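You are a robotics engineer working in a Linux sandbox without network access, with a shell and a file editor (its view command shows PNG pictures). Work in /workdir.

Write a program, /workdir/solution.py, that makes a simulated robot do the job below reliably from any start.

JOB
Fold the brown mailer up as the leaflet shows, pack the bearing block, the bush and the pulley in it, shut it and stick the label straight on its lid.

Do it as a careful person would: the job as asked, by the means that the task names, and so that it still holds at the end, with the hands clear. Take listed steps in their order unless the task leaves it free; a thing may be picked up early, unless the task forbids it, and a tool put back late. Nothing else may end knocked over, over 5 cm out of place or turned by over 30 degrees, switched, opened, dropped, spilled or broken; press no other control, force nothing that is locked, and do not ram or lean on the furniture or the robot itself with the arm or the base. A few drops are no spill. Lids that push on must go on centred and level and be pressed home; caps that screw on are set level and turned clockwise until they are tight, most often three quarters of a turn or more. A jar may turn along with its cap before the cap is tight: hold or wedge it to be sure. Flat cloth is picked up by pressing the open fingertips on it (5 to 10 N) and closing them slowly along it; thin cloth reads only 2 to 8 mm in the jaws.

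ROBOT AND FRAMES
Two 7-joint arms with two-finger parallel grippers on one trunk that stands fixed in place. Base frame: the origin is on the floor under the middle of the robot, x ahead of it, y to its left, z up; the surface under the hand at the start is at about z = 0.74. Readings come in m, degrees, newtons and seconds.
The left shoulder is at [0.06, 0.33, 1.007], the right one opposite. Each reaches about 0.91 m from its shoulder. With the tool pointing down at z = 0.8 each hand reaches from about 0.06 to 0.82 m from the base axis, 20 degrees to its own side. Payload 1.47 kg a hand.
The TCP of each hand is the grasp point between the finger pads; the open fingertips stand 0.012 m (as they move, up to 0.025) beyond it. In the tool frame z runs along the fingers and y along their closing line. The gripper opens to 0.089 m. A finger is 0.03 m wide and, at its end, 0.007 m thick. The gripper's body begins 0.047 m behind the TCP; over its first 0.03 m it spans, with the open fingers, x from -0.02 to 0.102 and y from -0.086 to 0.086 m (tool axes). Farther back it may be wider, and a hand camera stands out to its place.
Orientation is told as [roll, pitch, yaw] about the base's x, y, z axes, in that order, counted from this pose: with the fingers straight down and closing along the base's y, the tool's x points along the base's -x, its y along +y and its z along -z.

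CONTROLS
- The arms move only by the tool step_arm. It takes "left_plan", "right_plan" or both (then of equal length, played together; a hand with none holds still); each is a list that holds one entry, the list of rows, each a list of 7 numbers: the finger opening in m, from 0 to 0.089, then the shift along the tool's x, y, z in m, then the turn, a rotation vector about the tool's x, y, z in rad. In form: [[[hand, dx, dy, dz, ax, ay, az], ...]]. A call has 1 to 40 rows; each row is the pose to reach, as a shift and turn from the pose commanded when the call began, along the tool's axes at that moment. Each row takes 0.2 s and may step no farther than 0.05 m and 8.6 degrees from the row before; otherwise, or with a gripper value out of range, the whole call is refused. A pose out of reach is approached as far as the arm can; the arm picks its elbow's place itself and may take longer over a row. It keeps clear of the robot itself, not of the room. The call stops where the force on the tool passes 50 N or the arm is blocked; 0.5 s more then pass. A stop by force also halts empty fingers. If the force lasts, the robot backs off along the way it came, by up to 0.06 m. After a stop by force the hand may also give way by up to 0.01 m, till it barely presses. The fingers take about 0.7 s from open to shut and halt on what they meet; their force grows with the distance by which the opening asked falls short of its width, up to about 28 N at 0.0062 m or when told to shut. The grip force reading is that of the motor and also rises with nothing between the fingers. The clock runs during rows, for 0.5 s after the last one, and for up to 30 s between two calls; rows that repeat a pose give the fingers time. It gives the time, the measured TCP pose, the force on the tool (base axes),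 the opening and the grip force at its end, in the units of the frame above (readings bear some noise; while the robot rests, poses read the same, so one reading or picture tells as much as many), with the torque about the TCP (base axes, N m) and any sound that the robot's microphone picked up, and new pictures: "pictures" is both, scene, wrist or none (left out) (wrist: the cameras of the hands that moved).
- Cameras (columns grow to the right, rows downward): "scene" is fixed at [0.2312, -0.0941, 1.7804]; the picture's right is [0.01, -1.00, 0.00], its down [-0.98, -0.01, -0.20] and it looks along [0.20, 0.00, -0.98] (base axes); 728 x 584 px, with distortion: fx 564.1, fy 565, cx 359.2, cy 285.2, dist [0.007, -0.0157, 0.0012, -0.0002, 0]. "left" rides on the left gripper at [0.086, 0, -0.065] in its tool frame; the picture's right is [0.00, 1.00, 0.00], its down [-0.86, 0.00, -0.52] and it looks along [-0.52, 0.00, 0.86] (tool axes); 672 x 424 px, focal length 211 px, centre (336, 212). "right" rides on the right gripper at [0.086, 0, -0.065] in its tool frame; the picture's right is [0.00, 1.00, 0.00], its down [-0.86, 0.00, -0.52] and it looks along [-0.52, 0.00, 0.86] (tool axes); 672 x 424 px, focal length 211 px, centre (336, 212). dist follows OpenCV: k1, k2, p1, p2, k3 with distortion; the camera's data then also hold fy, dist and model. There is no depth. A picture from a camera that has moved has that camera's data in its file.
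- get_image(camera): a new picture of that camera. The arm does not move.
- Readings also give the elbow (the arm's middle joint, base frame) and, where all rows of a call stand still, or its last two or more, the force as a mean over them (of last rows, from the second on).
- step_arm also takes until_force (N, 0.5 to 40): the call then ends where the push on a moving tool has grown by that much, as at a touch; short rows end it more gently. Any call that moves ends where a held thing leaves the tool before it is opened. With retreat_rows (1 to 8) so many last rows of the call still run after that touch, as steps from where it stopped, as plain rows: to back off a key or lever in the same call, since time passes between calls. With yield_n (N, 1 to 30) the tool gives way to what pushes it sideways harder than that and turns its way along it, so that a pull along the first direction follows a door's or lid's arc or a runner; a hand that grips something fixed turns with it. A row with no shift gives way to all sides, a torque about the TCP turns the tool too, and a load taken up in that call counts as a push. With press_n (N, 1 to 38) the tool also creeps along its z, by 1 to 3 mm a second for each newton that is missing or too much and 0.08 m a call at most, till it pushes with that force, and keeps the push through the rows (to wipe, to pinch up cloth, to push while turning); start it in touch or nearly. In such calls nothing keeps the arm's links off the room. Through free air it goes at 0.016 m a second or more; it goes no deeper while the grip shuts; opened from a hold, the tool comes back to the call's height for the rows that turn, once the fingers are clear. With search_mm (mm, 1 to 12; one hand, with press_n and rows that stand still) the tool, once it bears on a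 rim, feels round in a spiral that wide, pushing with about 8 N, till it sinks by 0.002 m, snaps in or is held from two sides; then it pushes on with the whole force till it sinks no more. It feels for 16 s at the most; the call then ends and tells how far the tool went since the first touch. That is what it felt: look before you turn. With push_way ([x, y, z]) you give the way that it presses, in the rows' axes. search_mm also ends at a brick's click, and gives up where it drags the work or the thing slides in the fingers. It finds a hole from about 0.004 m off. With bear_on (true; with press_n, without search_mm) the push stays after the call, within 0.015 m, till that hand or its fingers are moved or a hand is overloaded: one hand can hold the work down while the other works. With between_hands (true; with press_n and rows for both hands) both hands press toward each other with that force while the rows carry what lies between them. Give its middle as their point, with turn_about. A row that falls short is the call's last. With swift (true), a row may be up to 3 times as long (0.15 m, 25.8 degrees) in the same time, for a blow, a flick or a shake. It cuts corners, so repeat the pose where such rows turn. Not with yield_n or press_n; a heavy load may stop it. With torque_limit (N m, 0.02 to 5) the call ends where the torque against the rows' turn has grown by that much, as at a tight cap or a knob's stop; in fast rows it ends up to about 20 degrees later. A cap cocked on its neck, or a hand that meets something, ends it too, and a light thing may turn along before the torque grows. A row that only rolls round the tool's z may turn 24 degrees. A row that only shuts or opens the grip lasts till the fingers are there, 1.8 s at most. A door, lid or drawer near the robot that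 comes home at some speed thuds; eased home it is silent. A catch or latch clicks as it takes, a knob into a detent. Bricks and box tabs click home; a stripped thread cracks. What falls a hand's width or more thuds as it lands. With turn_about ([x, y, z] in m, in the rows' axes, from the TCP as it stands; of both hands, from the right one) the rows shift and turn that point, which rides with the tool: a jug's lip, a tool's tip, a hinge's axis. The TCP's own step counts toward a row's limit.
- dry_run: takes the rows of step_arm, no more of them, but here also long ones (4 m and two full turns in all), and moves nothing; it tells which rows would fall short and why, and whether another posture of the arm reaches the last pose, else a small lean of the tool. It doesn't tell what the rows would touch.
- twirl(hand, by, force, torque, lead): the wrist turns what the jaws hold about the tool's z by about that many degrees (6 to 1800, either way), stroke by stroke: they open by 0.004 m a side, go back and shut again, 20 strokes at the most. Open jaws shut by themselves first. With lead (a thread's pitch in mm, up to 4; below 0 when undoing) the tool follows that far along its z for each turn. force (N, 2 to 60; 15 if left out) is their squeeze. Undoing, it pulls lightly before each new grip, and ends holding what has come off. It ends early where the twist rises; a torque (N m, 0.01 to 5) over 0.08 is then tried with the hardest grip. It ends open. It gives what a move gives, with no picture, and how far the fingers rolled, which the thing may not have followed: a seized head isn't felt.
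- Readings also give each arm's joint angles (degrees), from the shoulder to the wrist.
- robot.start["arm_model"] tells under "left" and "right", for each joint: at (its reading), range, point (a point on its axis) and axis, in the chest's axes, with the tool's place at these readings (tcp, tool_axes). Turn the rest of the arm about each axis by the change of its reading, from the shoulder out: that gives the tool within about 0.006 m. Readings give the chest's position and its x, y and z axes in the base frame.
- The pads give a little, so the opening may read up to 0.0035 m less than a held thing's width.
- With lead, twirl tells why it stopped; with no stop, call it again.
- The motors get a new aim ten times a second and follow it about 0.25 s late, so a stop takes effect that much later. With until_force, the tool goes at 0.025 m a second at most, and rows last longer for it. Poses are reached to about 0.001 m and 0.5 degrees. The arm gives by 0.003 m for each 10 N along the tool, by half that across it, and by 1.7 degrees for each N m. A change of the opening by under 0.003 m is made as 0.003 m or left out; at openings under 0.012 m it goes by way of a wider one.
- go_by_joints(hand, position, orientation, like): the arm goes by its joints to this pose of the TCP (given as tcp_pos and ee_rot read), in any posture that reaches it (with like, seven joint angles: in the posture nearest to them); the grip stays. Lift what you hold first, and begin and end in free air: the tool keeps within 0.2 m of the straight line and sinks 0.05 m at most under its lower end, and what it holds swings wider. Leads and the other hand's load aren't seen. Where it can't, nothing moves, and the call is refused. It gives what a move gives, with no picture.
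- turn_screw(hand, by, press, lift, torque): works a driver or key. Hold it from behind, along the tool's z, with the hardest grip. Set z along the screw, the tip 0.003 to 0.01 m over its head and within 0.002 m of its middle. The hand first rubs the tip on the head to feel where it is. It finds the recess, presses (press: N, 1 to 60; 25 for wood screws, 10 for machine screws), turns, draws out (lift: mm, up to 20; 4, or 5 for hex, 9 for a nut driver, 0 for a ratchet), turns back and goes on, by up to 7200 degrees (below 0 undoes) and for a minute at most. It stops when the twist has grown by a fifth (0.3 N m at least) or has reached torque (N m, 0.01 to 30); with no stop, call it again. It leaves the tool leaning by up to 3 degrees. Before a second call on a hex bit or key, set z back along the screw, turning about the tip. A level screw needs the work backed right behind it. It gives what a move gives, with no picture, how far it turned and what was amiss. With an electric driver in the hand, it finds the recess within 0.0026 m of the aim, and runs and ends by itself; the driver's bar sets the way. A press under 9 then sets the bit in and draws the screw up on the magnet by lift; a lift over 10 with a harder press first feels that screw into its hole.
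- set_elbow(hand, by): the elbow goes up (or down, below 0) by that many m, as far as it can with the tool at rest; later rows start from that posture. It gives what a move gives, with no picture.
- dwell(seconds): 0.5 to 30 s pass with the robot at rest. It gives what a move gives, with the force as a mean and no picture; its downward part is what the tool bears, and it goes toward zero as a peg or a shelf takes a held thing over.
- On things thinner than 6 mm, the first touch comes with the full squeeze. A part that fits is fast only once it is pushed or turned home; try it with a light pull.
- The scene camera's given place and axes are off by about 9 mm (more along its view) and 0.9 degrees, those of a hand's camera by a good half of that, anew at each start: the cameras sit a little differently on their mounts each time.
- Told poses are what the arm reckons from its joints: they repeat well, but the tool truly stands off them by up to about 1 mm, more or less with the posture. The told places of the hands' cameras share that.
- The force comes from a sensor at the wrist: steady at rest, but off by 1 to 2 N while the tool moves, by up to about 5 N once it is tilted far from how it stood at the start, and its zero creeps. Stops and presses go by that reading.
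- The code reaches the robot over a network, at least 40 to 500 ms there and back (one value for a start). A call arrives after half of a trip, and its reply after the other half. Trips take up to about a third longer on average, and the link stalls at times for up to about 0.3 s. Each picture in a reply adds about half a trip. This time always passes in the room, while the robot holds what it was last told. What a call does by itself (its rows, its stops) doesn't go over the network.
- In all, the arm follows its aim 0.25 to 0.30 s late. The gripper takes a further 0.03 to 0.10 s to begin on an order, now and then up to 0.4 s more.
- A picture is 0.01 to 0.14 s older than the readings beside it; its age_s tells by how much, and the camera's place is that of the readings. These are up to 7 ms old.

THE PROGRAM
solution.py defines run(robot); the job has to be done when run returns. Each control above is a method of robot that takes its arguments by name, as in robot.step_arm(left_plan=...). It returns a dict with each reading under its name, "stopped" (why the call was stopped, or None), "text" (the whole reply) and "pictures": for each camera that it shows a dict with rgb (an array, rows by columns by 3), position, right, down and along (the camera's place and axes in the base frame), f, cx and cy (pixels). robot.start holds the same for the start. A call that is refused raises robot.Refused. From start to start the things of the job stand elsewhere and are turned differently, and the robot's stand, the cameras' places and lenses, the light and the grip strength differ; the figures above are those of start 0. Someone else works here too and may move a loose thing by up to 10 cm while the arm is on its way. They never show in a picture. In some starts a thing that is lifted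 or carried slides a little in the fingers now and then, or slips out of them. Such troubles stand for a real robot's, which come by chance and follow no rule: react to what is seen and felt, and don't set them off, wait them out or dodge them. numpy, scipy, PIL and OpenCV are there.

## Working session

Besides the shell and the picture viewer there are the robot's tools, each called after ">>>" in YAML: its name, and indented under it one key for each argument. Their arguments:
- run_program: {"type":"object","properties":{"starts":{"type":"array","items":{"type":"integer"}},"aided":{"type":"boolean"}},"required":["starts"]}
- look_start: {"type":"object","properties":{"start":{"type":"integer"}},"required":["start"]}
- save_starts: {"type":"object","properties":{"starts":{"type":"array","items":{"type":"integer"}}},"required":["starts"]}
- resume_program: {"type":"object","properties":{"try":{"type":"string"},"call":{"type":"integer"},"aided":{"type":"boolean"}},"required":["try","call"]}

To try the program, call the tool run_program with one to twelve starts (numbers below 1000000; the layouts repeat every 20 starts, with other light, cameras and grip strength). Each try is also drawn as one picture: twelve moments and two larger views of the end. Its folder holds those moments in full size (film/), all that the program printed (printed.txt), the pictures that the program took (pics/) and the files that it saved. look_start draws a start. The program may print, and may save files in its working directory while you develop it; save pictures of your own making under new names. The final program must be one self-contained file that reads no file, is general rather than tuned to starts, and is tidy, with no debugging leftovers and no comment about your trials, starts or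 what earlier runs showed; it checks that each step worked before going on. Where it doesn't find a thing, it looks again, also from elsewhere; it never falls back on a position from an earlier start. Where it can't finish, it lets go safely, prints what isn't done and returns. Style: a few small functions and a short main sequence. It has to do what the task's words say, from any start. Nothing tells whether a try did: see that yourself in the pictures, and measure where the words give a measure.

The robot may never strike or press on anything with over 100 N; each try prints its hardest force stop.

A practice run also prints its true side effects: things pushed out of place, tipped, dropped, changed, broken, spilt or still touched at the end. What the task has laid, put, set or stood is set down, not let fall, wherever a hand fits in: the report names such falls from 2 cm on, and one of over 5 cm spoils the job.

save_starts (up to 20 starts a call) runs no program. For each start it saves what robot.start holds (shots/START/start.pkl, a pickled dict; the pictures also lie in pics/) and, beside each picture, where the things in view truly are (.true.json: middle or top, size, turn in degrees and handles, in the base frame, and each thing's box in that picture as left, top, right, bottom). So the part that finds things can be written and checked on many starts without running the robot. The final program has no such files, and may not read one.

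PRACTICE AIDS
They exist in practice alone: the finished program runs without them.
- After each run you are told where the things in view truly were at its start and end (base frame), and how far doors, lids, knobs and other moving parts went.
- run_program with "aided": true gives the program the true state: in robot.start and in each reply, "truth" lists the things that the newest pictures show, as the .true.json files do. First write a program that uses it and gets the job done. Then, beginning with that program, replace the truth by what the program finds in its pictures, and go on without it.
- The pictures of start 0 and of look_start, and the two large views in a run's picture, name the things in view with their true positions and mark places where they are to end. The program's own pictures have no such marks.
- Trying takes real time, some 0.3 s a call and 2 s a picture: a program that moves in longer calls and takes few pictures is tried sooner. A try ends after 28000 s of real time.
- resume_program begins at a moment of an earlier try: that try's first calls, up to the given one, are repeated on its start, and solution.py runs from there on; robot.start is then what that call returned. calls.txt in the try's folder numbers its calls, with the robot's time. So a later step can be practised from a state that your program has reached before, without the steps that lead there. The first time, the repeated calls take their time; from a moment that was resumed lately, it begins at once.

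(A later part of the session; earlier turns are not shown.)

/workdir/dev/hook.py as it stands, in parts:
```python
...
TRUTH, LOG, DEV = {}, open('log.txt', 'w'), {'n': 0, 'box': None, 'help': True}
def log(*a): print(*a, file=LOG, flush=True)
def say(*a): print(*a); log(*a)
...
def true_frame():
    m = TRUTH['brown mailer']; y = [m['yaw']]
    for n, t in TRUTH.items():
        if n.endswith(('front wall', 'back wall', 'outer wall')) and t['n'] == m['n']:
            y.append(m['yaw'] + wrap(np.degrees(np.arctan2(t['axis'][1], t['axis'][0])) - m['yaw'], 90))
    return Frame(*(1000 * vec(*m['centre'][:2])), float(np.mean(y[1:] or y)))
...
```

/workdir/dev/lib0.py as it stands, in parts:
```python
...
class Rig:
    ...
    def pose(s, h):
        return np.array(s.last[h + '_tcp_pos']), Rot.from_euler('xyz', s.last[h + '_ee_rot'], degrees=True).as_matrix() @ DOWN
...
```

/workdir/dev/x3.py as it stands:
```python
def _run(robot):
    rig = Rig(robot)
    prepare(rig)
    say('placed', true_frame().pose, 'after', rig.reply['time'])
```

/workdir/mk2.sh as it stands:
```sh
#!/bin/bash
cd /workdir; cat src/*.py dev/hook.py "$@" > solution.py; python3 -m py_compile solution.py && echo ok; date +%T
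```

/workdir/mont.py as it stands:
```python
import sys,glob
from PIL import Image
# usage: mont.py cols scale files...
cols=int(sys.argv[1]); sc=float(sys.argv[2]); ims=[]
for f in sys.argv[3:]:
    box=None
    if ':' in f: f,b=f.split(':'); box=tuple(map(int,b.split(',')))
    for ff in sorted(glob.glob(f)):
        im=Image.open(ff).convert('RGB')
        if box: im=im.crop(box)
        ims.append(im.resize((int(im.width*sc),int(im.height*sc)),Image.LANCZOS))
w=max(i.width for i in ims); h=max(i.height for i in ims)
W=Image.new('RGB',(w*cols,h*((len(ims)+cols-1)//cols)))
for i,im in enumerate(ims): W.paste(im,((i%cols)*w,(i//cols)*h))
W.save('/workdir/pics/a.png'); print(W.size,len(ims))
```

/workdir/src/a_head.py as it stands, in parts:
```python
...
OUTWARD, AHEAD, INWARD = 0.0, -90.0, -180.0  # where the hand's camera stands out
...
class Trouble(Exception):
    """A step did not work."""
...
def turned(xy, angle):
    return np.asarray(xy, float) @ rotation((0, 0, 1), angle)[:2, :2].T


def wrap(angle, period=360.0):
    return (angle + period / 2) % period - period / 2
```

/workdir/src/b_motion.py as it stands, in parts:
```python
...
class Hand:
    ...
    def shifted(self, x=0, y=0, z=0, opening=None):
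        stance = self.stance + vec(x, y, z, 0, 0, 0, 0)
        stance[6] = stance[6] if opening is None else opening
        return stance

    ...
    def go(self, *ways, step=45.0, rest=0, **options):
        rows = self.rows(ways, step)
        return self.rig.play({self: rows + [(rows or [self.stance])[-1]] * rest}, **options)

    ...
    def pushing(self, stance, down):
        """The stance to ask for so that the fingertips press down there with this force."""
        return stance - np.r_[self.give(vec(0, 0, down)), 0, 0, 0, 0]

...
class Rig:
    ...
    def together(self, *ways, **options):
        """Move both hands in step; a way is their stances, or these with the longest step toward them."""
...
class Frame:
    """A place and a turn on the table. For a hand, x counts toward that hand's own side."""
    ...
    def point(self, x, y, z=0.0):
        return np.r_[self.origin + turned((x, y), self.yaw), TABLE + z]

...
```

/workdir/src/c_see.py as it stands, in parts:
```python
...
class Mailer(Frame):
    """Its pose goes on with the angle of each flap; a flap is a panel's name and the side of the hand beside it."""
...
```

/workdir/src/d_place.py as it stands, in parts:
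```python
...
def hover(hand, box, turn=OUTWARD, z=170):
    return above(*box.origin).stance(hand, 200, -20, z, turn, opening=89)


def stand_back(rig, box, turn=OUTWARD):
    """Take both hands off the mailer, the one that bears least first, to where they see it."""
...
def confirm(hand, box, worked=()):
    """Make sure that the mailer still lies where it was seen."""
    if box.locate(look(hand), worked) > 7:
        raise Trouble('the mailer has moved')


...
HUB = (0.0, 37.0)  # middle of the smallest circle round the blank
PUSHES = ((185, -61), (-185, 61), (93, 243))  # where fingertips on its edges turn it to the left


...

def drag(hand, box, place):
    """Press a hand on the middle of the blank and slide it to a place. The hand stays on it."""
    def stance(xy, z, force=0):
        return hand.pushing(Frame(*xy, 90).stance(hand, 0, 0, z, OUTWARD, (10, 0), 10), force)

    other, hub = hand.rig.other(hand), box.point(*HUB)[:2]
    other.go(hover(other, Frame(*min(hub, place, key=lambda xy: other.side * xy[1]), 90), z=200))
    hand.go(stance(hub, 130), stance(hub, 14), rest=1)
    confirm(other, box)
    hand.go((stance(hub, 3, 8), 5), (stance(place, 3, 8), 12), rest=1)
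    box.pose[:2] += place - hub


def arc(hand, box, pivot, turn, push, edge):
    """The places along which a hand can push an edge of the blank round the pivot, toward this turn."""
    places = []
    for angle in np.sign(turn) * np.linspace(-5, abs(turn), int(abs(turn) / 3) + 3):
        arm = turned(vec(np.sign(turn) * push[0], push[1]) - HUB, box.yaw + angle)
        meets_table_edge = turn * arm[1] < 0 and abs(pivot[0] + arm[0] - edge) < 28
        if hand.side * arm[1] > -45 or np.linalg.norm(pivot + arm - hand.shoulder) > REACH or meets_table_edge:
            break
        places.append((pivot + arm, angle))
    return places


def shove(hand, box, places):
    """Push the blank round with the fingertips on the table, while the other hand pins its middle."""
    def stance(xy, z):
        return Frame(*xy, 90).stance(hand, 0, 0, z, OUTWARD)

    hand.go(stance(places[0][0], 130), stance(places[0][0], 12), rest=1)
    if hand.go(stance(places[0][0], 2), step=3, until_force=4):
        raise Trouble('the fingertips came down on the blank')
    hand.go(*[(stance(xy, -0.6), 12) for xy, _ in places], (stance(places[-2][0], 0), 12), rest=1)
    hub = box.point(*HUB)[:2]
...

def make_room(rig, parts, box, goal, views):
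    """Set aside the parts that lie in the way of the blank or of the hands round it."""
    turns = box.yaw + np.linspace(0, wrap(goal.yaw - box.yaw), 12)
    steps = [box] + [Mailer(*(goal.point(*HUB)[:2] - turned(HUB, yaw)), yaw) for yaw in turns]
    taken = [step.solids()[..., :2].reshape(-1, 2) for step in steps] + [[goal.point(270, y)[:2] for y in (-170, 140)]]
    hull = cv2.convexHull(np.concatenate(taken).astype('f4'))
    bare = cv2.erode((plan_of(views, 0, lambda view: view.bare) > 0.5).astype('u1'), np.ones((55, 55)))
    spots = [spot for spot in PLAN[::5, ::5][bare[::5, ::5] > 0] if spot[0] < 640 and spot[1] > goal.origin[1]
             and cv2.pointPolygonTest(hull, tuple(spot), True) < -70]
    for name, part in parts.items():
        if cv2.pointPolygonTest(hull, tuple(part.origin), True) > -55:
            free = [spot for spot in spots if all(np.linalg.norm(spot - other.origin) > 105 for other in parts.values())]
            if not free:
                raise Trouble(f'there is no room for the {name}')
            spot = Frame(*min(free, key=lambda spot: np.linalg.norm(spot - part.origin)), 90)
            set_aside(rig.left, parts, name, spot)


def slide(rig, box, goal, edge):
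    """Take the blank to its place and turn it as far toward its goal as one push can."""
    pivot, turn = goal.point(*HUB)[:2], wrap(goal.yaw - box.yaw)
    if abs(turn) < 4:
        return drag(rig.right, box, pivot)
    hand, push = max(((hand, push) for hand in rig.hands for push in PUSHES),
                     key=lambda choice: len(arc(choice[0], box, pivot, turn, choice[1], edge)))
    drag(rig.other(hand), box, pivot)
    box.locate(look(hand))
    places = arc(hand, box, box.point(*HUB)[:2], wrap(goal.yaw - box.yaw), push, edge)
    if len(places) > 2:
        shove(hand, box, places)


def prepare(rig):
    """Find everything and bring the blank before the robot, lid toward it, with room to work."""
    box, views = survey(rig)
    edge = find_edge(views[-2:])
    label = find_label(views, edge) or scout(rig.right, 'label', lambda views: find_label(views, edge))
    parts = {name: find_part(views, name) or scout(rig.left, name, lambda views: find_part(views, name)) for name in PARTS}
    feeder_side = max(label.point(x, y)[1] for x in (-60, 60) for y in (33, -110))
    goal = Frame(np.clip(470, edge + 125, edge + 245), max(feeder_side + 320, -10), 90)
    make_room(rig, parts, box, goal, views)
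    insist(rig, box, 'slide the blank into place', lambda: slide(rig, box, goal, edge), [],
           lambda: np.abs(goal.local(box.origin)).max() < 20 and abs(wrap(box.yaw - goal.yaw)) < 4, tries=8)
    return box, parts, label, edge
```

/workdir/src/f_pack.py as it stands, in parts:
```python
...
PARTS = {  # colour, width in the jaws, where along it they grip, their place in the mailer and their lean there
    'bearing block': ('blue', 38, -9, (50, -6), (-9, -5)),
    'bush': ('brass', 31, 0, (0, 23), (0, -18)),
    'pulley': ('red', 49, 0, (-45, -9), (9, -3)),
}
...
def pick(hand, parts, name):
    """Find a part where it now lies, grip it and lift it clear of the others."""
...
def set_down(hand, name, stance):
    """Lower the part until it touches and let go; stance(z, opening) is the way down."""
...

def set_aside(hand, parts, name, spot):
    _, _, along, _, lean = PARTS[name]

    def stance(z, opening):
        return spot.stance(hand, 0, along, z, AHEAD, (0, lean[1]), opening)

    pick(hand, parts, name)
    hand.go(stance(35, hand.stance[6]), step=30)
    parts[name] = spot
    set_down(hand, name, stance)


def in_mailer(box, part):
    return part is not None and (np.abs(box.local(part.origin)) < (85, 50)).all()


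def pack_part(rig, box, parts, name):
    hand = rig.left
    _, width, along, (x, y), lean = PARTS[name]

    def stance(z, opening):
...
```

```bash
cd /workdir; grep -E "^---|trial" runs/081_start4/log.txt | grep -E "^---|op 0.0|op 9|op 10" | cut -c1-130 | sed -n 13,24p
python3 - <<'E'
s=open('src/d_place.py').read()
a=s.index('def drag('); b=s.index('def make_room(')
s=s[:a]+'''def drag(hand, box, place):
    """Press a hand on the middle of the blank and slide it to a place."""
    def stance(xy, z, force=0):
        return hand.pushing(Frame(*xy, 90).stance(hand, 0, 0, z, OUTWARD, (10, 0), 10), force)

    other, hub = hand.rig.other(hand), box.point(*HUB)[:2]
    other.go(hover(other, Frame(*min(hub, place, key=lambda xy: other.side * xy[1]), 90), z=200))
    hand.go(stance(hub, 130), stance(hub, 14), rest=1)
    confirm(other, box)
    hand.go((stance(hub, 3, 8), 5), (stance(place, 3, 8), 12), rest=1)
    box.pose[:2] += place - hub


def spin(rig, box, turn):
    """Push both side flaps round by their edges, by this turn or till the hands stand one behind the other."""
    hub, way = box.point(*HUB)[:2], np.sign(turn)

    def stances(angle, z):
        frame = Frame(*(hub - turned(HUB, box.yaw + angle)), box.yaw + angle)
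        places = {hand: frame.point(-hand.side * flip * 185, hand.side * flip * way * 61)[:2] for hand in rig.hands}
        return {hand: Frame(*place, 90).stance(hand, 0, 0, z, AHEAD + 30) for hand, place in places.items()}

    bearing = box.yaw - way * 18
    flip = 1 if wrap(bearing - 90 + way * 3) ** 2 < 90 ** 2 else -1
    turn = way * min(abs(turn), 97 - way * wrap(bearing - flip * 90))
    rig.together(stances(-6 * way, 130), stances(-6 * way, 14))
    confirm(rig.left, box)
    rig.together((stances(-6 * way, 0.6), 4), *[(stances(angle, 0.6), 8) for angle in np.linspace(-6 * way, turn, int(abs(turn) / 2) + 4)],
                 (stances(turn - 3 * way, 3), 8))
    box.pose[2] += turn
    box.pose[:2] += hub - box.point(*HUB)[:2]


'''+s[b:]
a=s.index('def slide('); b=s.index('def prepare(')
s=s[:a]+'''def slide(rig, box, goal):
    """Bring the middle of the blank to its place or, once it is there, turn the blank about it."""
    place, turn = goal.point(*HUB)[:2], wrap(goal.yaw - box.yaw)
    if np.linalg.norm(box.point(*HUB)[:2] - place) > (30 if abs(turn) > 4 else 0):
        drag(rig.right, box, place)
    else:
        spin(rig, box, turn)


'''+s[b:]
s=s.replace("slide(rig, box, goal, edge)","slide(rig, box, goal)").replace("PUSHES = ((185, -61), (-185, 61), (93, 243))  # where fingertips on its edges turn it to the left\n","")
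open('src/d_place.py','w').write(s)

s=open('src/f_pack.py').read()
old=s[s.index('def set_aside('):s.index('def in_mailer(')]
new='''def set_aside(hand, parts, name, spot):
    _, _, along, _, lean = PARTS[name]

    def stance(z, opening):
        return spot.stance(hand, 0, along, z, AHEAD, (0, lean[1]), opening)

    for _ in range(4):
        pick(hand, parts, name)
        try:
            hand.go(stance(30, hand.stance[6]), step=30)
            set_down(hand, name, stance)
            parts[name] = spot
            return
        except Trouble as trouble:
            print(f'set the {name} aside: {trouble}')
            parts[name] = Frame(*(parts[name].origin + spot.origin) / 2, 90)
    raise Trouble(f'could not set the {name} aside')


'''
s=s.replace(old,new)
open('src/f_pack.py','w').write(s)
E
./mk2.sh dev/x3.py
```

```text
22 t=116 trial<_run l tip [-149.3  -76.6] 3.0 err [-1.5  0.2  2.2] F [-1.6  2.6] 5.1 op 0.0 q3 12 q7 88 
23 t=118 back_off<trial l tip [-149.1  -77.4] 100.6 err [ 0.2 -0.8  0.6] F [0.1 0.1] -0.1 op 0.0 q3 12 q7 84 
--- -45 8 5 0.8
29 t=127 trial<_run r tip [-2.9 34.2] 4.7 err [2.2 3.6 4.2] F [0.5 1.9] 6.0 op 9.9 q3 0 q7 133 
31 t=129 trial<_run l tip [-175.6  -76.8] 12.6 err [ 0.2 -0.1  0.6] F [0.2 0.3] -0.1 op 0.0 q3 9 q7 83 
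32 t=130 trial<_run l tip [-175.9  -77.1] 0.9 err [-0.1 -0.3  0.1] F [ 0.1 -0. ] -0.1 op 0.0 q3 9 q7 84 
33 t=136 trial<_run l tip [-206.9    2.3] 3.1 err [-0.3 -0.5  2.3] F [ 1.2 -2.7] 5.2 op 0.0 q3 11 q7 90 
34 t=142 trial<_run l tip [-199.8   98.5] 0.6 err [ 0.3  0.  -0.2] F [ 0.1 -0.3] 0.2 op 0.0 q3 10 q7 97 
35 t=144 back_off<trial l tip [-199.4   98.5] 100.8 err [ 0.4 -0.1  0.8] F [0.3 0.1] -0.2 op 0.0 q3 12 q7 94 
--- 45 8 5 0.8
41 t=153 trial<_run r tip [-3.2 33.4] 4.7 err [2.2 2.9 4.1] F [0.5 2.1] 6.1 op 9.9 q3 1 q7 134 
43 t=156 trial<_run l tip [-182.3   76.8] 12.4 err [-0.1 -0.2  0.4] F [0.1 0. ] 0.1 op 0.0 q3 12 q7 98 
ok
12:53:13
```

>>> run_program:
  starts: [4,5]
  aided: true

```text
start 4: the program ran to its end; ended at 189 s after 110 calls; force stops 0; side effects: none; picture: runs/082_start4/film.png
truly, at the start (base frame, m): brown mailer middle [0.404, 0.135, 0.741], turned -104.0 degrees; bearing block middle [0.618, 0.259, 0.748], turned -12.0 degrees; brown mailer inside top [0.407, 0.134, 0.743], turned -104.0 degrees; bush middle [0.514, 0.471, 0.748], turned -173.0 degrees; pulley middle [0.353, 0.366, 0.748], turned 162.0 degrees; label middle [0.559, -0.231, 0.815], turned -73.0 degrees; brown mailer right back ear middle [0.457, -0.001, 0.741], turned to 0.0 degrees (shut 90.0, open 0.0); brown mailer right lid wing middle [0.542, -0.013, 0.741], turned to 0.0 degrees (shut 90.0, open 0.0); brown mailer right outer wall middle [0.373, 0.008, 0.741], turned to -0.0 degrees (shut 90.0, open 0.0); brown mailer right wall top middle [0.364, -0.026, 0.741], turned to 0.0 degrees (shut 90.0, open 0.0); brown mailer right inner wall middle [0.356, -0.059, 0.741], turned to 0.0 degrees (shut 90.0, open 0.0); brown mailer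 back wall middle [0.487, 0.114, 0.741], turned to -0.0 degrees (shut 90.0, open 0.0); brown mailer lid middle [0.568, 0.094, 0.741], turned to -0.0 degrees (shut 90.0, open 0.0); brown mailer right front ear middle [0.294, 0.039, 0.741], turned to -0.0 degrees (shut 90.0, open 0.0); label feeder middle [0.607, -0.217, 0.777], turned -73.0 degrees; brown mailer tuck flap middle [0.646, 0.075, 0.741], turned to -0.0 degrees (shut 90.0, open 0.0)
truly, at the end (base frame, m): brown mailer middle [0.483, 0.181, 0.741], turned 92.0 degrees; bearing block middle [0.622, 0.521, 0.748], turned 0.0 degrees; brown mailer inside top [0.479, 0.181, 0.743], turned 92.0 degrees; bush middle [0.488, 0.57, 0.748], turned -173.0 degrees; pulley middle [0.361, 0.521, 0.748], turned 164.0 degrees; brown mailer right wall top middle [0.476, 0.346, 0.742], turned to -0.1 degrees (shut 90.0, open 0.0); brown mailer right inner wall middle [0.475, 0.38, 0.742], turned to 0.1 degrees (shut 90.0, open 0.0); brown mailer left inner wall middle [0.491, -0.018, 0.742], turned to 0.1 degrees (shut 90.0, open 0.0); brown mailer right outer wall middle [0.478, 0.311, 0.742], turned to 0.0 degrees (shut 90.0, open 0.0); brown mailer left wall top middle [0.49, 0.016, 0.742], turned to -0.1 degrees (shut 90.0, open 0.0); brown mailer right front ear middle [0.562, 0.303, 0.742], turned to 0.1 degrees (shut 90.0, open 0.0); brown mailer left outer wall middle [0.488, 0.051, 0.742], turned to 0.0 degrees (shut 90.0, open 0.0); brown mailer right back ear middle [0.394, 0.296, 0.742], turned to 0.0 degrees (shut 90.0, open 0.0); brown mailer left back ear middle [0.404, 0.059, 0.742], turned to 0.2 degrees (shut 90.0, open 0.0); brown mailer left front ear middle [0.572, 0.066, 0.742], turned to 0.2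 degrees (shut 90.0, open 0.0); label feeder middle [0.607, -0.217, 0.777], turned -73.0 degrees
truly, parts that move: brown mailer right back ear turns from 90 (shut) to 0 (open) degrees: 0 at the start, 0 to 0 on the way, 0 at the end; brown mailer right lid wing turns from 90 (shut) to 0 (open) degrees: 0 at the start, 0 to 0.1 on the way, 0.1 at the end; brown mailer right outer wall turns from 90 (shut) to 0 (open) degrees: -0 at the start, -0 to 0.4 on the way, 0 at the end; brown mailer right wall top turns from 90 (shut) to 0 (open) degrees: 0 at the start, -1.3 to 0 on the way, -0.1 at the end; brown mailer right inner wall turns from 90 (shut) to 0 (open) degrees: 0 at the start, -1.5 to 0.2 on the way, 0.1 at the end; brown mailer back wall turns from 90 (shut) to 0 (open) degrees: -0 at the start, -0.1 to -0 on the way, 0 at the end; brown mailer lid turns from 90 (shut) to 0 (open) degrees: -0 at the start, -0 to 0.1 on the way, -0 at the end; brown mailer right front ear turns from 90 (shut) to 0 (open) degrees: -0 at the start, -0 to 0.1 on the way, 0.1 at the end
survey err [-0.3 -1.3] -0.0 [0.81, 0.82, 0.75, 0.68, 0.85, 0.8] [-0.4  3.9 -5.7 -0.6  0.  -0.2] [ 0.1  1.   9.9 -0.6 -0.  -0.2]
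placed [483.  181.   92.3] after 188.9
steps intplac@43 end@110
label [-414.7  -59.5] yaw 15 [0.815, 0.816]

start 5: the program ran to its end; ended at 222 s after 104 calls; force stops 0; side effects: none; picture: runs/082_start5/film.png
truly, at the start (base frame, m): brown mailer middle [0.485, -0.012, 0.741], turned -73.0 degrees; bearing block middle [0.387, 0.309, 0.748], turned -117.0 degrees; brown mailer inside top [0.489, -0.011, 0.743], turned -73.0 degrees; bush middle [0.554, 0.287, 0.748], turned 137.0 degrees; pulley middle [0.643, 0.234, 0.748], turned -88.0 degrees; label middle [0.573, -0.361, 0.815], turned -52.0 degrees; label feeder middle [0.612, -0.33, 0.777], turned -52.0 degrees; brown mailer right inner wall middle [0.543, -0.203, 0.741], turned to 0.0 degrees (shut 90.0, open 0.0); brown mailer right wall top middle [0.533, -0.17, 0.741], turned to 0.0 degrees (shut 90.0, open 0.0); brown mailer right back ear middle [0.6, -0.102, 0.741], turned to 0.0 degrees (shut 90.0, open 0.0); brown mailer right outer wall middle [0.523, -0.137, 0.741], turned to -0.0 degrees (shut 90.0, open 0.0); brown mailer right lid wing middle [0.679, -0.069, 0.741], turned to 0.0 degrees (shut 90.0, open 0.0); brown mailer right front ear middle [0.439, -0.15, 0.741], turned to -0.0 degrees (shut 90.0, open 0.0); brown mailer back wall middle [0.567, 0.012, 0.741], turned to -0.0 degrees (shut 90.0, open 0.0); brown mailer left inner wall middle [0.427, 0.178, 0.741], turned to 0.0 degrees (shut 90.0, open 0.0); brown mailer lid middle [0.647, 0.037, 0.741], turned to -0.0 degrees (shut 90.0, open 0.0)
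truly, at the end (base frame, m): brown mailer middle [0.456, 0.049, 0.742], turned 15.0 degrees; bearing block middle [0.394, 0.44, 0.748], turned -180.0 degrees; brown mailer inside top [0.455, 0.053, 0.743], turned 15.0 degrees; label middle [0.573, -0.361, 0.815], turned -52.0 degrees; brown mailer right lid wing middle [0.517, 0.242, 0.742], turned to 0.3 degrees (shut 90.0, open 0.0); brown mailer lid middle [0.41, 0.212, 0.742], turned to 0.0 degrees (shut 90.0, open 0.0); brown mailer tuck flap middle [0.389, 0.29, 0.742], turned to 0.0 degrees (shut 90.0, open 0.0); brown mailer back wall middle [0.433, 0.131, 0.741], turned to 0.0 degrees (shut 90.0, open 0.0); brown mailer right back ear middle [0.548, 0.162, 0.742], turned to 0.3 degrees (shut 90.0, open 0.0); brown mailer front wall middle [0.478, -0.033, 0.742], turned to 0.3 degrees (shut 90.0, open 0.0); brown mailer left front ear middle [0.363, -0.064, 0.742], turned to 0.0 degrees (shut 90.0, open 0.0); brown mailer left lid wing middle [0.304, 0.183, 0.742], turned to 0.1 degrees (shut 90.0, open 0.0); brown mailer right outer wall middle [0.581, 0.083, 0.742], turned to 0.0 degrees (shut 90.0, open 0.0); label feeder middle [0.612, -0.33, 0.777], turned -52.0 degrees; brown mailer left back ear middle [0.319, 0.098, 0.742], turned to 0.1 degrees (shut 90.0, open 0.0); brown mailer right front ear middle [0.592, -0.001, 0.742], turned to 0.2 degrees (shut 90.0, open 0.0)
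truly, parts that move: brown mailer right inner wall turns from 90 (shut) to 0 (open) degrees: 0 at the start, 0 to 0.2 on the way, 0.1 at the end; brown mailer right wall top turns from 90 (shut) to 0 (open) degrees: 0 at the start, -0.2 to 0 on the way, -0.1 at the end; brown mailer right back ear turns from 90 (shut) to 0 (open) degrees: 0 at the start, 0 to 0.3 on the way, 0.3 at the end; brown mailer right outer wall turns from 90 (shut) to 0 (open) degrees: -0 at the start, -0 to 0.1 on the way, 0 at the end; brown mailer right lid wing turns from 90 (shut) to 0 (open) degrees: 0 at the start, 0 to 0.3 on the way, 0.3 at the end; brown mailer right front ear turns from 90 (shut) to 0 (open) degrees: -0 at the start, -0 to 0.2 on the way, 0.2 at the end; brown mailer back wall turns from 90 (shut) to 0 (open) degrees: -0 at the start, -0 to -0 on the way, 0 at the end; brown mailer left inner wall turns from 90 (shut) to 0 (open) degrees: 0 at the start, -1.3 to 0 on the way, -1.3 at the end
survey err [-1.3 -0.4] 0.1 [0.88, 0.84, 0.81, 0.76, 0.81, 0.88] [2.2 3.1 3.3 0.2 0.1 0.1] [-0.9  2.1 -7.9  0.2  0.  -0.1]
74 t=154 LOOK confirm<spin [0.25] BAD at [448.   52.  -18.1] tilt 0 err [2.9 4.5 2.3] 
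90 t=191 LOOK confirm<spin [0.08] BAD at [456.   54.    2.3] tilt 0 err [-0.7 -2.2 -1.5] 
  File "solution.py", line 1338, in insist
    return _insist(rig, box, what, *rest, **kw)
  File "solution.py", line 595, in insist
    raise Trouble(f'could not {what}')
<run_path>.Trouble: could not slide the blank into place

steps intplac@39 end@104
label [   1.6 -426.4] yaw -68 [0.815, 0.816]
```

```bash
cd /workdir; for s in 4 5; do awk '/=====/{c++} c==1' runs/082_start$s/log.txt | grep -E "LOOK inspect|spin<slide . tip [^]]*\] [0-4]" | cut -c1-170; done; python3 mont.py 3 0.8 runs/082_start5/film/0[6-9]*.png runs/082_start5/film/1*.png
```

```text
52 t=79 LOOK inspect<prepare [0.9, 0.89]  at [ 403.  177. -105.] tilt 0 err [0.6 0.4 0.1] 
53 t=83 spin<slide l tip [-173.9  -80.1] 14.1 err [-0.2 -0.3  0.1] F [ 0.5 -0.2] -0.3 op 0.0 q3 2 q7 23 
53 t=83 spin<slide r tip [-181.6   80.4] 13.3 err [-0.1  0.2 -0.7] F [ 0.2 -0.1] 0.1 op 0.0 q3 -11 q7 65 
56 t=97 spin<slide l tip [-74.2 233. ] 3.2 err [ 1.3 -0.3  0.2] F [0.9 0. ] 1.4 op 0.0 q3 3 q7 45 
56 t=97 spin<slide r tip [  -0.2 -149.6] 2.2 err [-0.1 -0.7 -0.8] F [ 0.4 -0.8] 1.5 op 0.0 q3 -3 q7 98 
61 t=102 LOOK inspect<prepare [0.81, 0.84]  at [ 453.   213.  -177.7] tilt 0 err [-0.8  0.  -0.3] 
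62 t=106 spin<slide l tip [-173.6  -79.6] 14.0 err [ 0.1  0.2 -0. ] F [ 0.2 -0.2] 0.1 op 0.0 q3 -2 q7 32 
62 t=106 spin<slide r tip [-181.7   79.7] 13.9 err [-0.2 -0.5 -0.1] F [-0.   0.2] -0.2 op 0.0 q3 -5 q7 92 
64 t=112 spin<slide l tip [-208.8   22.8] 3.2 err [0.8 0.6 0.2] F [0.1 0.5] 0.3 op 0.0 q3 -1 q7 42 
64 t=112 spin<slide r tip [-178.3  -16.8] 2.4 err [-0.2 -0.  -0.6] F [-0.4 -0.3] 0.5 op 0.0 q3 -4 q7 97 
69 t=118 LOOK inspect<prepare [0.76, 0.88]  at [468.  205.  164.3] tilt 0 err [-0.2  0.7 -0.1] 
70 t=122 spin<slide l tip [181.9  80.1] 14.0 err [ 0.4 -0.1 -0. ] F [ 0.3 -0.3] -0.3 op 0.0 q3 5 q7 64 
70 t=122 spin<slide r tip [174.  -79.8] 19.3 err [ 0.2 -0.  -0. ] F [ 0.1 -0.3] 0.3 op 0.0 q3 -7 q7 68 
73 t=134 spin<slide l tip [  82.7 -131.6] 2.9 err [-0.   0.2 -0.1] F [ 0.4 -0.3] 0.5 op 0.0 q3 -16 q7 25 
73 t=134 spin<slide r tip [150.8 181. ] 2.3 err [-1.2  1.9 -0.7] F [-1.5  1. ] 4.0 op 0.0 q3 -9 q7 57 
78 t=140 LOOK inspect<prepare [0.85, 0.89]  at [531.  193.  112.4] tilt 0 err [-1.6 -0.5 -0. ] 
86 t=151 LOOK inspect<prepare [0.84, 0.83]  at [501.  192.  111.7] tilt 0 err [-1.  -0.3 -0.2] 
94 t=162 LOOK inspect<prepare [0.84, 0.79]  at [483.  192.  111.2] tilt 0 err [-1.4 -0.4 -0.2] 
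95 t=166 spin<slide l tip [181.8  80.8] 14.1 err [0.3 0.6 0.1] F [-0.5 -0.1] -0.2 op 0.0 q3 -22 q7 38 
95 t=166 spin<slide r tip [174.1 -79.4] 13.3 err [ 0.3  0.4 -0.7] F [0.2 0.2] -0.1 op 0.0 q3 -10 q7 60 
97 t=171 spin<slide l tip [183.8   1.8] 2.9 err [-0.2 -0.2 -0.1] F [-0.  -0.1] -0.1 op 0.0 q3 -24 q7 23 
97 t=171 spin<slide r tip [206.    2.1] 2.5 err [ 0.5  1.7 -0.5] F [0.4 1.9] 3.3 op 0.0 q3 -10 q7 58 
102 t=177 LOOK inspect<prepare [0.8, 0.86]  at [496.  183.   92.9] tilt 0 err [-1.1 -0.1 -0.2] 
110 t=189 LOOK inspect<prepare [0.78, 0.81]  at [483.  181.   92.3] tilt 0 err [-0.8 -0.3 -0.1] 
47 t=91 LOOK inspect<prepare [0.85, 0.86]  at [438.  42. -75.] tilt 0 err [-0.7 -1.1 -0. ] 
55 t=106 LOOK inspect<prepare [0.73, 0.81]  at [418.   58.  -75.5] tilt 0 err [-0.3 -0.4 -0.3] 
56 t=111 spin<slide l tip [-181.7   79.1] 14.3 err [-0.2 -1.1  0.3] F [ 0.4 -0.1] 0.1 op 0.0 q3 -22 q7 36 
56 t=111 spin<slide r tip [-174.5  -80.7] 13.4 err [-0.8 -0.9 -0.6] F [ 0.1 -0.3] 0.0 op 0.0 q3 20 q7 64 
59 t=126 spin<slide l tip [   1.6 -151.3] 3.3 err [ 0.4 -1.   0.3] F [ 0.2 -0.1] 0.0 op 0.0 q3 -4 q7 84 
59 t=126 spin<slide r tip [-71.3 232.2] 3.8 err [ 0.1 -0.7  0. ] F [ 0.3 -0.3] -0.1 op 0.0 q3 12 q7 67 
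64 t=134 LOOK inspect<prepare [0.8, 0.91]  at [466.   74.  -17.5] tilt 0 err [-0.6  0.3  0.2] 
72 t=149 LOOK inspect<prepare [0.81, 0.92]  at [448.   52.  -18.1] tilt 0 err [-0.6 -0.3  0.2] 
73 t=154 spin<slide l tip [-182.9   79.3] 14.4 err [-1.5 -0.9  0.4] F [ 0.5 -0.2] 0.1 op 0.0 q3 -20 q7 69 
73 t=154 spin<slide r tip [-173.5  -80.8] 13.8 err [ 0.2 -1.  -0.2] F [-0.2 -0.2] -0.0 op 0.0 q3 11 q7 61 
75 t=163 spin<slide l tip [-158.5  -64.5] 3.4 err [-0.4 -1.1  0.4] F [ 0.1 -0.1] -0.3 op 0.0 q3 -7 q7 82 
75 t=163 spin<slide r tip [-203.5   80.1] 4.7 err [0.6 0.1 0.1] F [-0.3 -0.2] -0.2 op 0.0 q3 9 q7 67 
80 t=170 LOOK inspect<prepare [0.79, 0.92]  at [472.   89.    2.3] tilt 0 err [-0.6 -0.4  0.3] 
88 t=186 LOOK inspect<prepare [0.78, 0.87]  at [456.   54.    2.3] tilt 0 err [-0.1 -0.4 -0.1] 
89 t=191 spin<slide l tip [-182.6   79.8] 14.6 err [-1.1 -0.4  0.6] F [-0.4 -0.5] 0.0 op 0.0 q3 -19 q7 80 
89 t=191 spin<slide r tip [-172.7  -80. ] 14.4 err [ 1.  -0.2  0.4] F [ 0.  -0.2] -0.9 op 0.0 q3 10 q7 63 
91 t=199 spin<slide l tip [-183.1   -4.2] 3.6 err [-0.9 -0.7  0.6] F [-0.2 -0.1] -0.2 op 0.0 q3 -12 q7 82 
91 t=199 spin<slide r tip [-206.7    6.9] 4.9 err [ 0.5 -0.2  0.4] F [ 0.2 -0.3] -0.7 op 0.0 q3 9 q7 68 
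96 t=206 LOOK inspect<prepare [0.72, 0.85]  at [467.   73.   16.3] tilt 0 err [ 0.3 -0.3 -0.3] 
104 t=221 LOOK inspect<prepare [0.73, 0.77]  at [456.   49.   15.7] tilt 0 err [-0.2 -0.1 -0.3] 
(1536, 640) 6
```

View /workdir/pics/a.png

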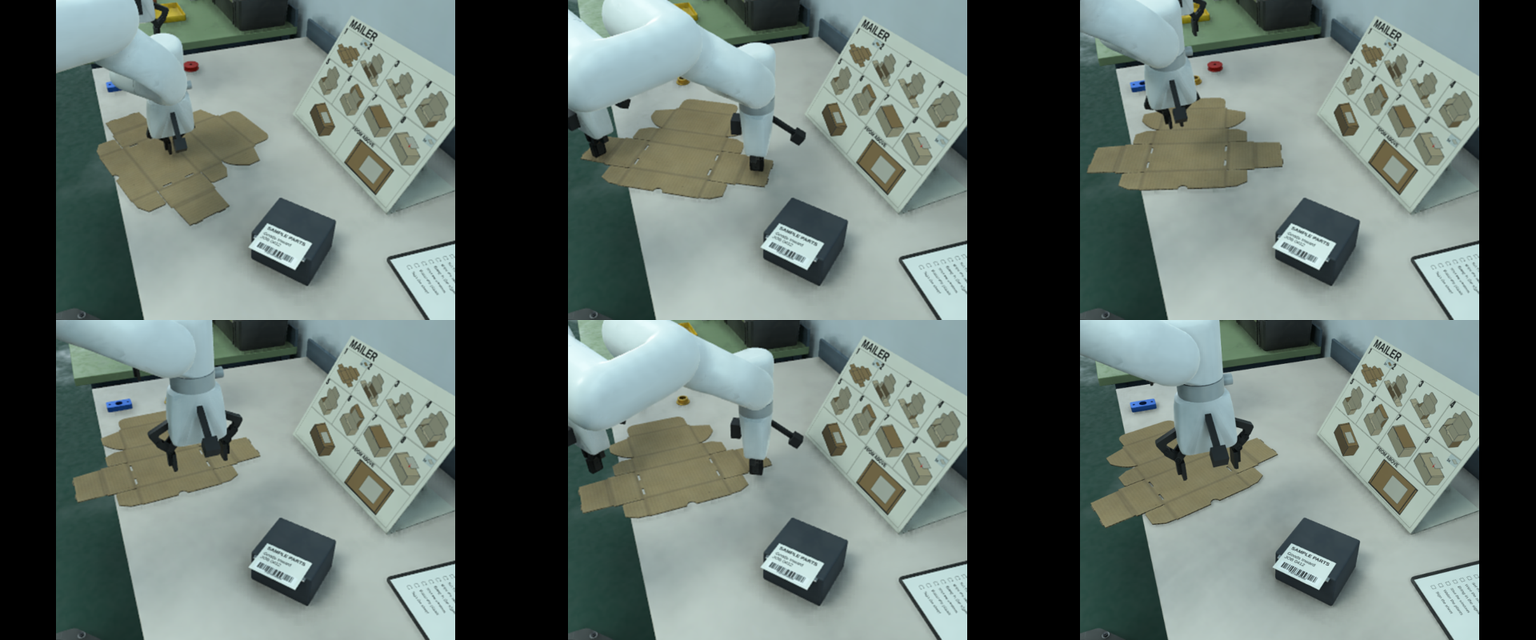

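```bash
cd /workdir; cat > dev/x4.py <<'E'
def _run(robot):
    rig = Rig(robot); L, R = rig.hands
    DEV['box'] = Frame(0, 0, 0)
    def truth():
        robot.get_image(camera='left'); return true_frame()
    L.stance[3] = wrap(L.stance[3] - 90) + 90; R.stance[3] = wrap(R.stance[3] + 180) - 180
    box = Mailer(*truth().pose); DEV['box'] = Frame(0, 0, 0)
    stand_back(rig, box); L.go(L.shifted(y=90, z=30))
    def trial(turn, lean, opening, force, step):
        out = []
        def st(xy, z, f=0): return R.pushing(Frame(*xy, 90).stance(R, 0, 0, z, turn, (lean, 0), opening), f)
        log('---', turn, lean, opening, force, step)
        for d in ((50, 0), (-50, 0)):
            t0 = truth(); hub = t0.point(0, 15)[:2]
            try:
                R.go(st(hub, 25), st(hub, 10), (st(hub, 3, force), 5), (st(hub + d, 3, force), step))
            except Trouble: say('STOP')
            R.go(st(hub + d, 25))
            t = truth(); out += [t.point(0, 15)[:2] - hub, '%.1f' % wrap(t.yaw - t0.yaw)]
        say(turn, lean, opening, force, step, *out)
    R.go(Frame(*box.origin, 90).stance(R, 0, 0, 100, OUTWARD))
    for a in ((OUTWARD, 10, 10, 8, 12), (OUTWARD, 0, 0, 8, 12), (OUTWARD, 0, 0, 8, 5), (OUTWARD, 0, 0, 16, 12), (OUTWARD, 0, 60, 8, 12), (AHEAD, 0, 60, 8, 12), (AHEAD, 0, 0, 8, 12), (AHEAD, 0, 60, 16, 12), (AHEAD, 0, 60, 4, 12), (AHEAD, 0, 60, 8, 25)):
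        trial(*a)
E
./mk2.sh dev/x4.py
```

```text
ok
12:59:22
```

>>> resume_program:
  try: "080_start4"
  call: 43
  aided: true

```text
start 4: the program ran to its end; ended at 161 s after 88 calls; force stops 1, the hardest at 50 N; side effects: none; picture: runs/083_start4/film.png
truly, at the start (base frame, m): brown mailer middle [0.404, 0.135, 0.741], turned -104.0 degrees; bearing block middle [0.618, 0.259, 0.748], turned -12.0 degrees; brown mailer inside top [0.407, 0.134, 0.743], turned -104.0 degrees; bush middle [0.514, 0.471, 0.748], turned -173.0 degrees; pulley middle [0.353, 0.366, 0.748], turned 162.0 degrees; label middle [0.559, -0.231, 0.815], turned -73.0 degrees; brown mailer right back ear middle [0.457, -0.001, 0.741], turned to 0.0 degrees (shut 90.0, open 0.0); brown mailer right lid wing middle [0.542, -0.013, 0.741], turned to 0.0 degrees (shut 90.0, open 0.0); brown mailer right outer wall middle [0.373, 0.008, 0.741], turned to -0.0 degrees (shut 90.0, open 0.0); brown mailer right wall top middle [0.364, -0.026, 0.741], turned to 0.0 degrees (shut 90.0, open 0.0); brown mailer right inner wall middle [0.356, -0.059, 0.741], turned to 0.0 degrees (shut 90.0, open 0.0); brown mailer back wall middle [0.487, 0.114, 0.741], turned to -0.0 degrees (shut 90.0, open 0.0); brown mailer lid middle [0.568, 0.094, 0.741], turned to -0.0 degrees (shut 90.0, open 0.0); brown mailer right front ear middle [0.294, 0.039, 0.741], turned to -0.0 degrees (shut 90.0, open 0.0); label feeder middle [0.607, -0.217, 0.777], turned -73.0 degrees; brown mailer tuck flap middle [0.646, 0.075, 0.741], turned to -0.0 degrees (shut 90.0, open 0.0)
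truly, at the end (base frame, m): brown mailer middle [0.381, 0.167, 0.741], turned -107.0 degrees; bearing block middle [0.621, 0.52, 0.748], turned 0.0 degrees; brown mailer inside top [0.385, 0.165, 0.743], turned -107.0 degrees; bush middle [0.488, 0.57, 0.748], turned -173.0 degrees; pulley middle [0.351, 0.52, 0.748], turned 163.0 degrees; brown mailer front wall middle [0.3, 0.192, 0.742], turned to 0.3 degrees (shut 90.0, open 0.0); brown mailer back wall middle [0.463, 0.141, 0.742], turned to 0.0 degrees (shut 90.0, open 0.0); brown mailer right outer wall middle [0.343, 0.042, 0.742], turned to 0.1 degrees (shut 90.0, open 0.0); brown mailer left outer wall middle [0.42, 0.291, 0.742], turned to 0.0 degrees (shut 90.0, open 0.0); brown mailer right front ear middle [0.266, 0.078, 0.742], turned to 0.5 degrees (shut 90.0, open 0.0); brown mailer right back ear middle [0.426, 0.028, 0.742], turned to 0.1 degrees (shut 90.0, open 0.0); brown mailer left front ear middle [0.336, 0.305, 0.742], turned to 0.4 degrees (shut 90.0, open 0.0); brown mailer left back ear middle [0.497, 0.255, 0.742], turned to 0.5 degrees (shut 90.0, open 0.0); brown mailer right wall top middle [0.332, 0.009, 0.742], turned to -0.0 degrees (shut 90.0, open 0.0); brown mailer lid middle [0.543, 0.116, 0.742], turned to -0.0 degrees (shut 90.0, open 0.0); brown mailer left wall top middle [0.43, 0.324, 0.742], turned to 0.0 degrees (shut 90.0, open 0.0)
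truly, parts that move: brown mailer right back ear turns from 90 (shut) to 0 (open) degrees: 0 at the start, 0 to 0.1 on the way, 0.1 at the end; brown mailer right lid wing turns from 90 (shut) to 0 (open) degrees: 0 at the start, 0 to 0 on the way, 0 at the end; brown mailer right outer wall turns from 90 (shut) to 0 (open) degrees: -0 at the start, -0 to 0.3 on the way, 0.1 at the end; brown mailer right wall top turns from 90 (shut) to 0 (open) degrees: 0 at the start, -0.1 to 0 on the way, -0 at the end; brown mailer right inner wall turns from 90 (shut) to 0 (open) degrees: 0 at the start, 0 to 0 on the way, 0 at the end; brown mailer back wall turns from 90 (shut) to 0 (open) degrees: -0 at the start, -0 to -0 on the way, 0 at the end; brown mailer lid turns from 90 (shut) to 0 (open) degrees: -0 at the start, -0.1 to -0 on the way, -0 at the end; brown mailer right front ear turns from 90 (shut) to 0 (open) degrees: -0 at the start, -0 to 0.5 on the way, 0.5 at the end
0.0 10 10 8 12 [29.1  1.3] 1.1 [-25.1   0.7] -1.1
0.0 0 0 8 12 [29.   1.1] 0.6 [-29.    1.9] -0.6
0.0 0 0 8 5 [29.  2.] 0.0 [-27.    1.9] -0.6
STOP
0.0 0 0 16 12 [6.  1.1] 0.6 [-31.    1.9] -0.6
0.0 0 60 8 12 [29.1  0.3] 1.1 [-28.    1.9] -0.6
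-90.0 0 60 8 12 [35.   1.9] -0.6 [-34.    1.9] -0.6
-90.0 0 0 8 12 [30.  2.] 0.0 [-31.   2.] 0.0
-90.0 0 60 16 12 [41.   1.8] -0.7 [-41.    1.2] 0.7
-90.0 0 60 4 12 [30.   0.8] -0.7 [-33.1   1.7] -1.1
-90.0 0 60 8 25 [31.9  0.8] -0.7 [-34.   3.] 0.0
steps  end@88
label [325.9 289.6] yaw 35 [0.815, 0.816]
```

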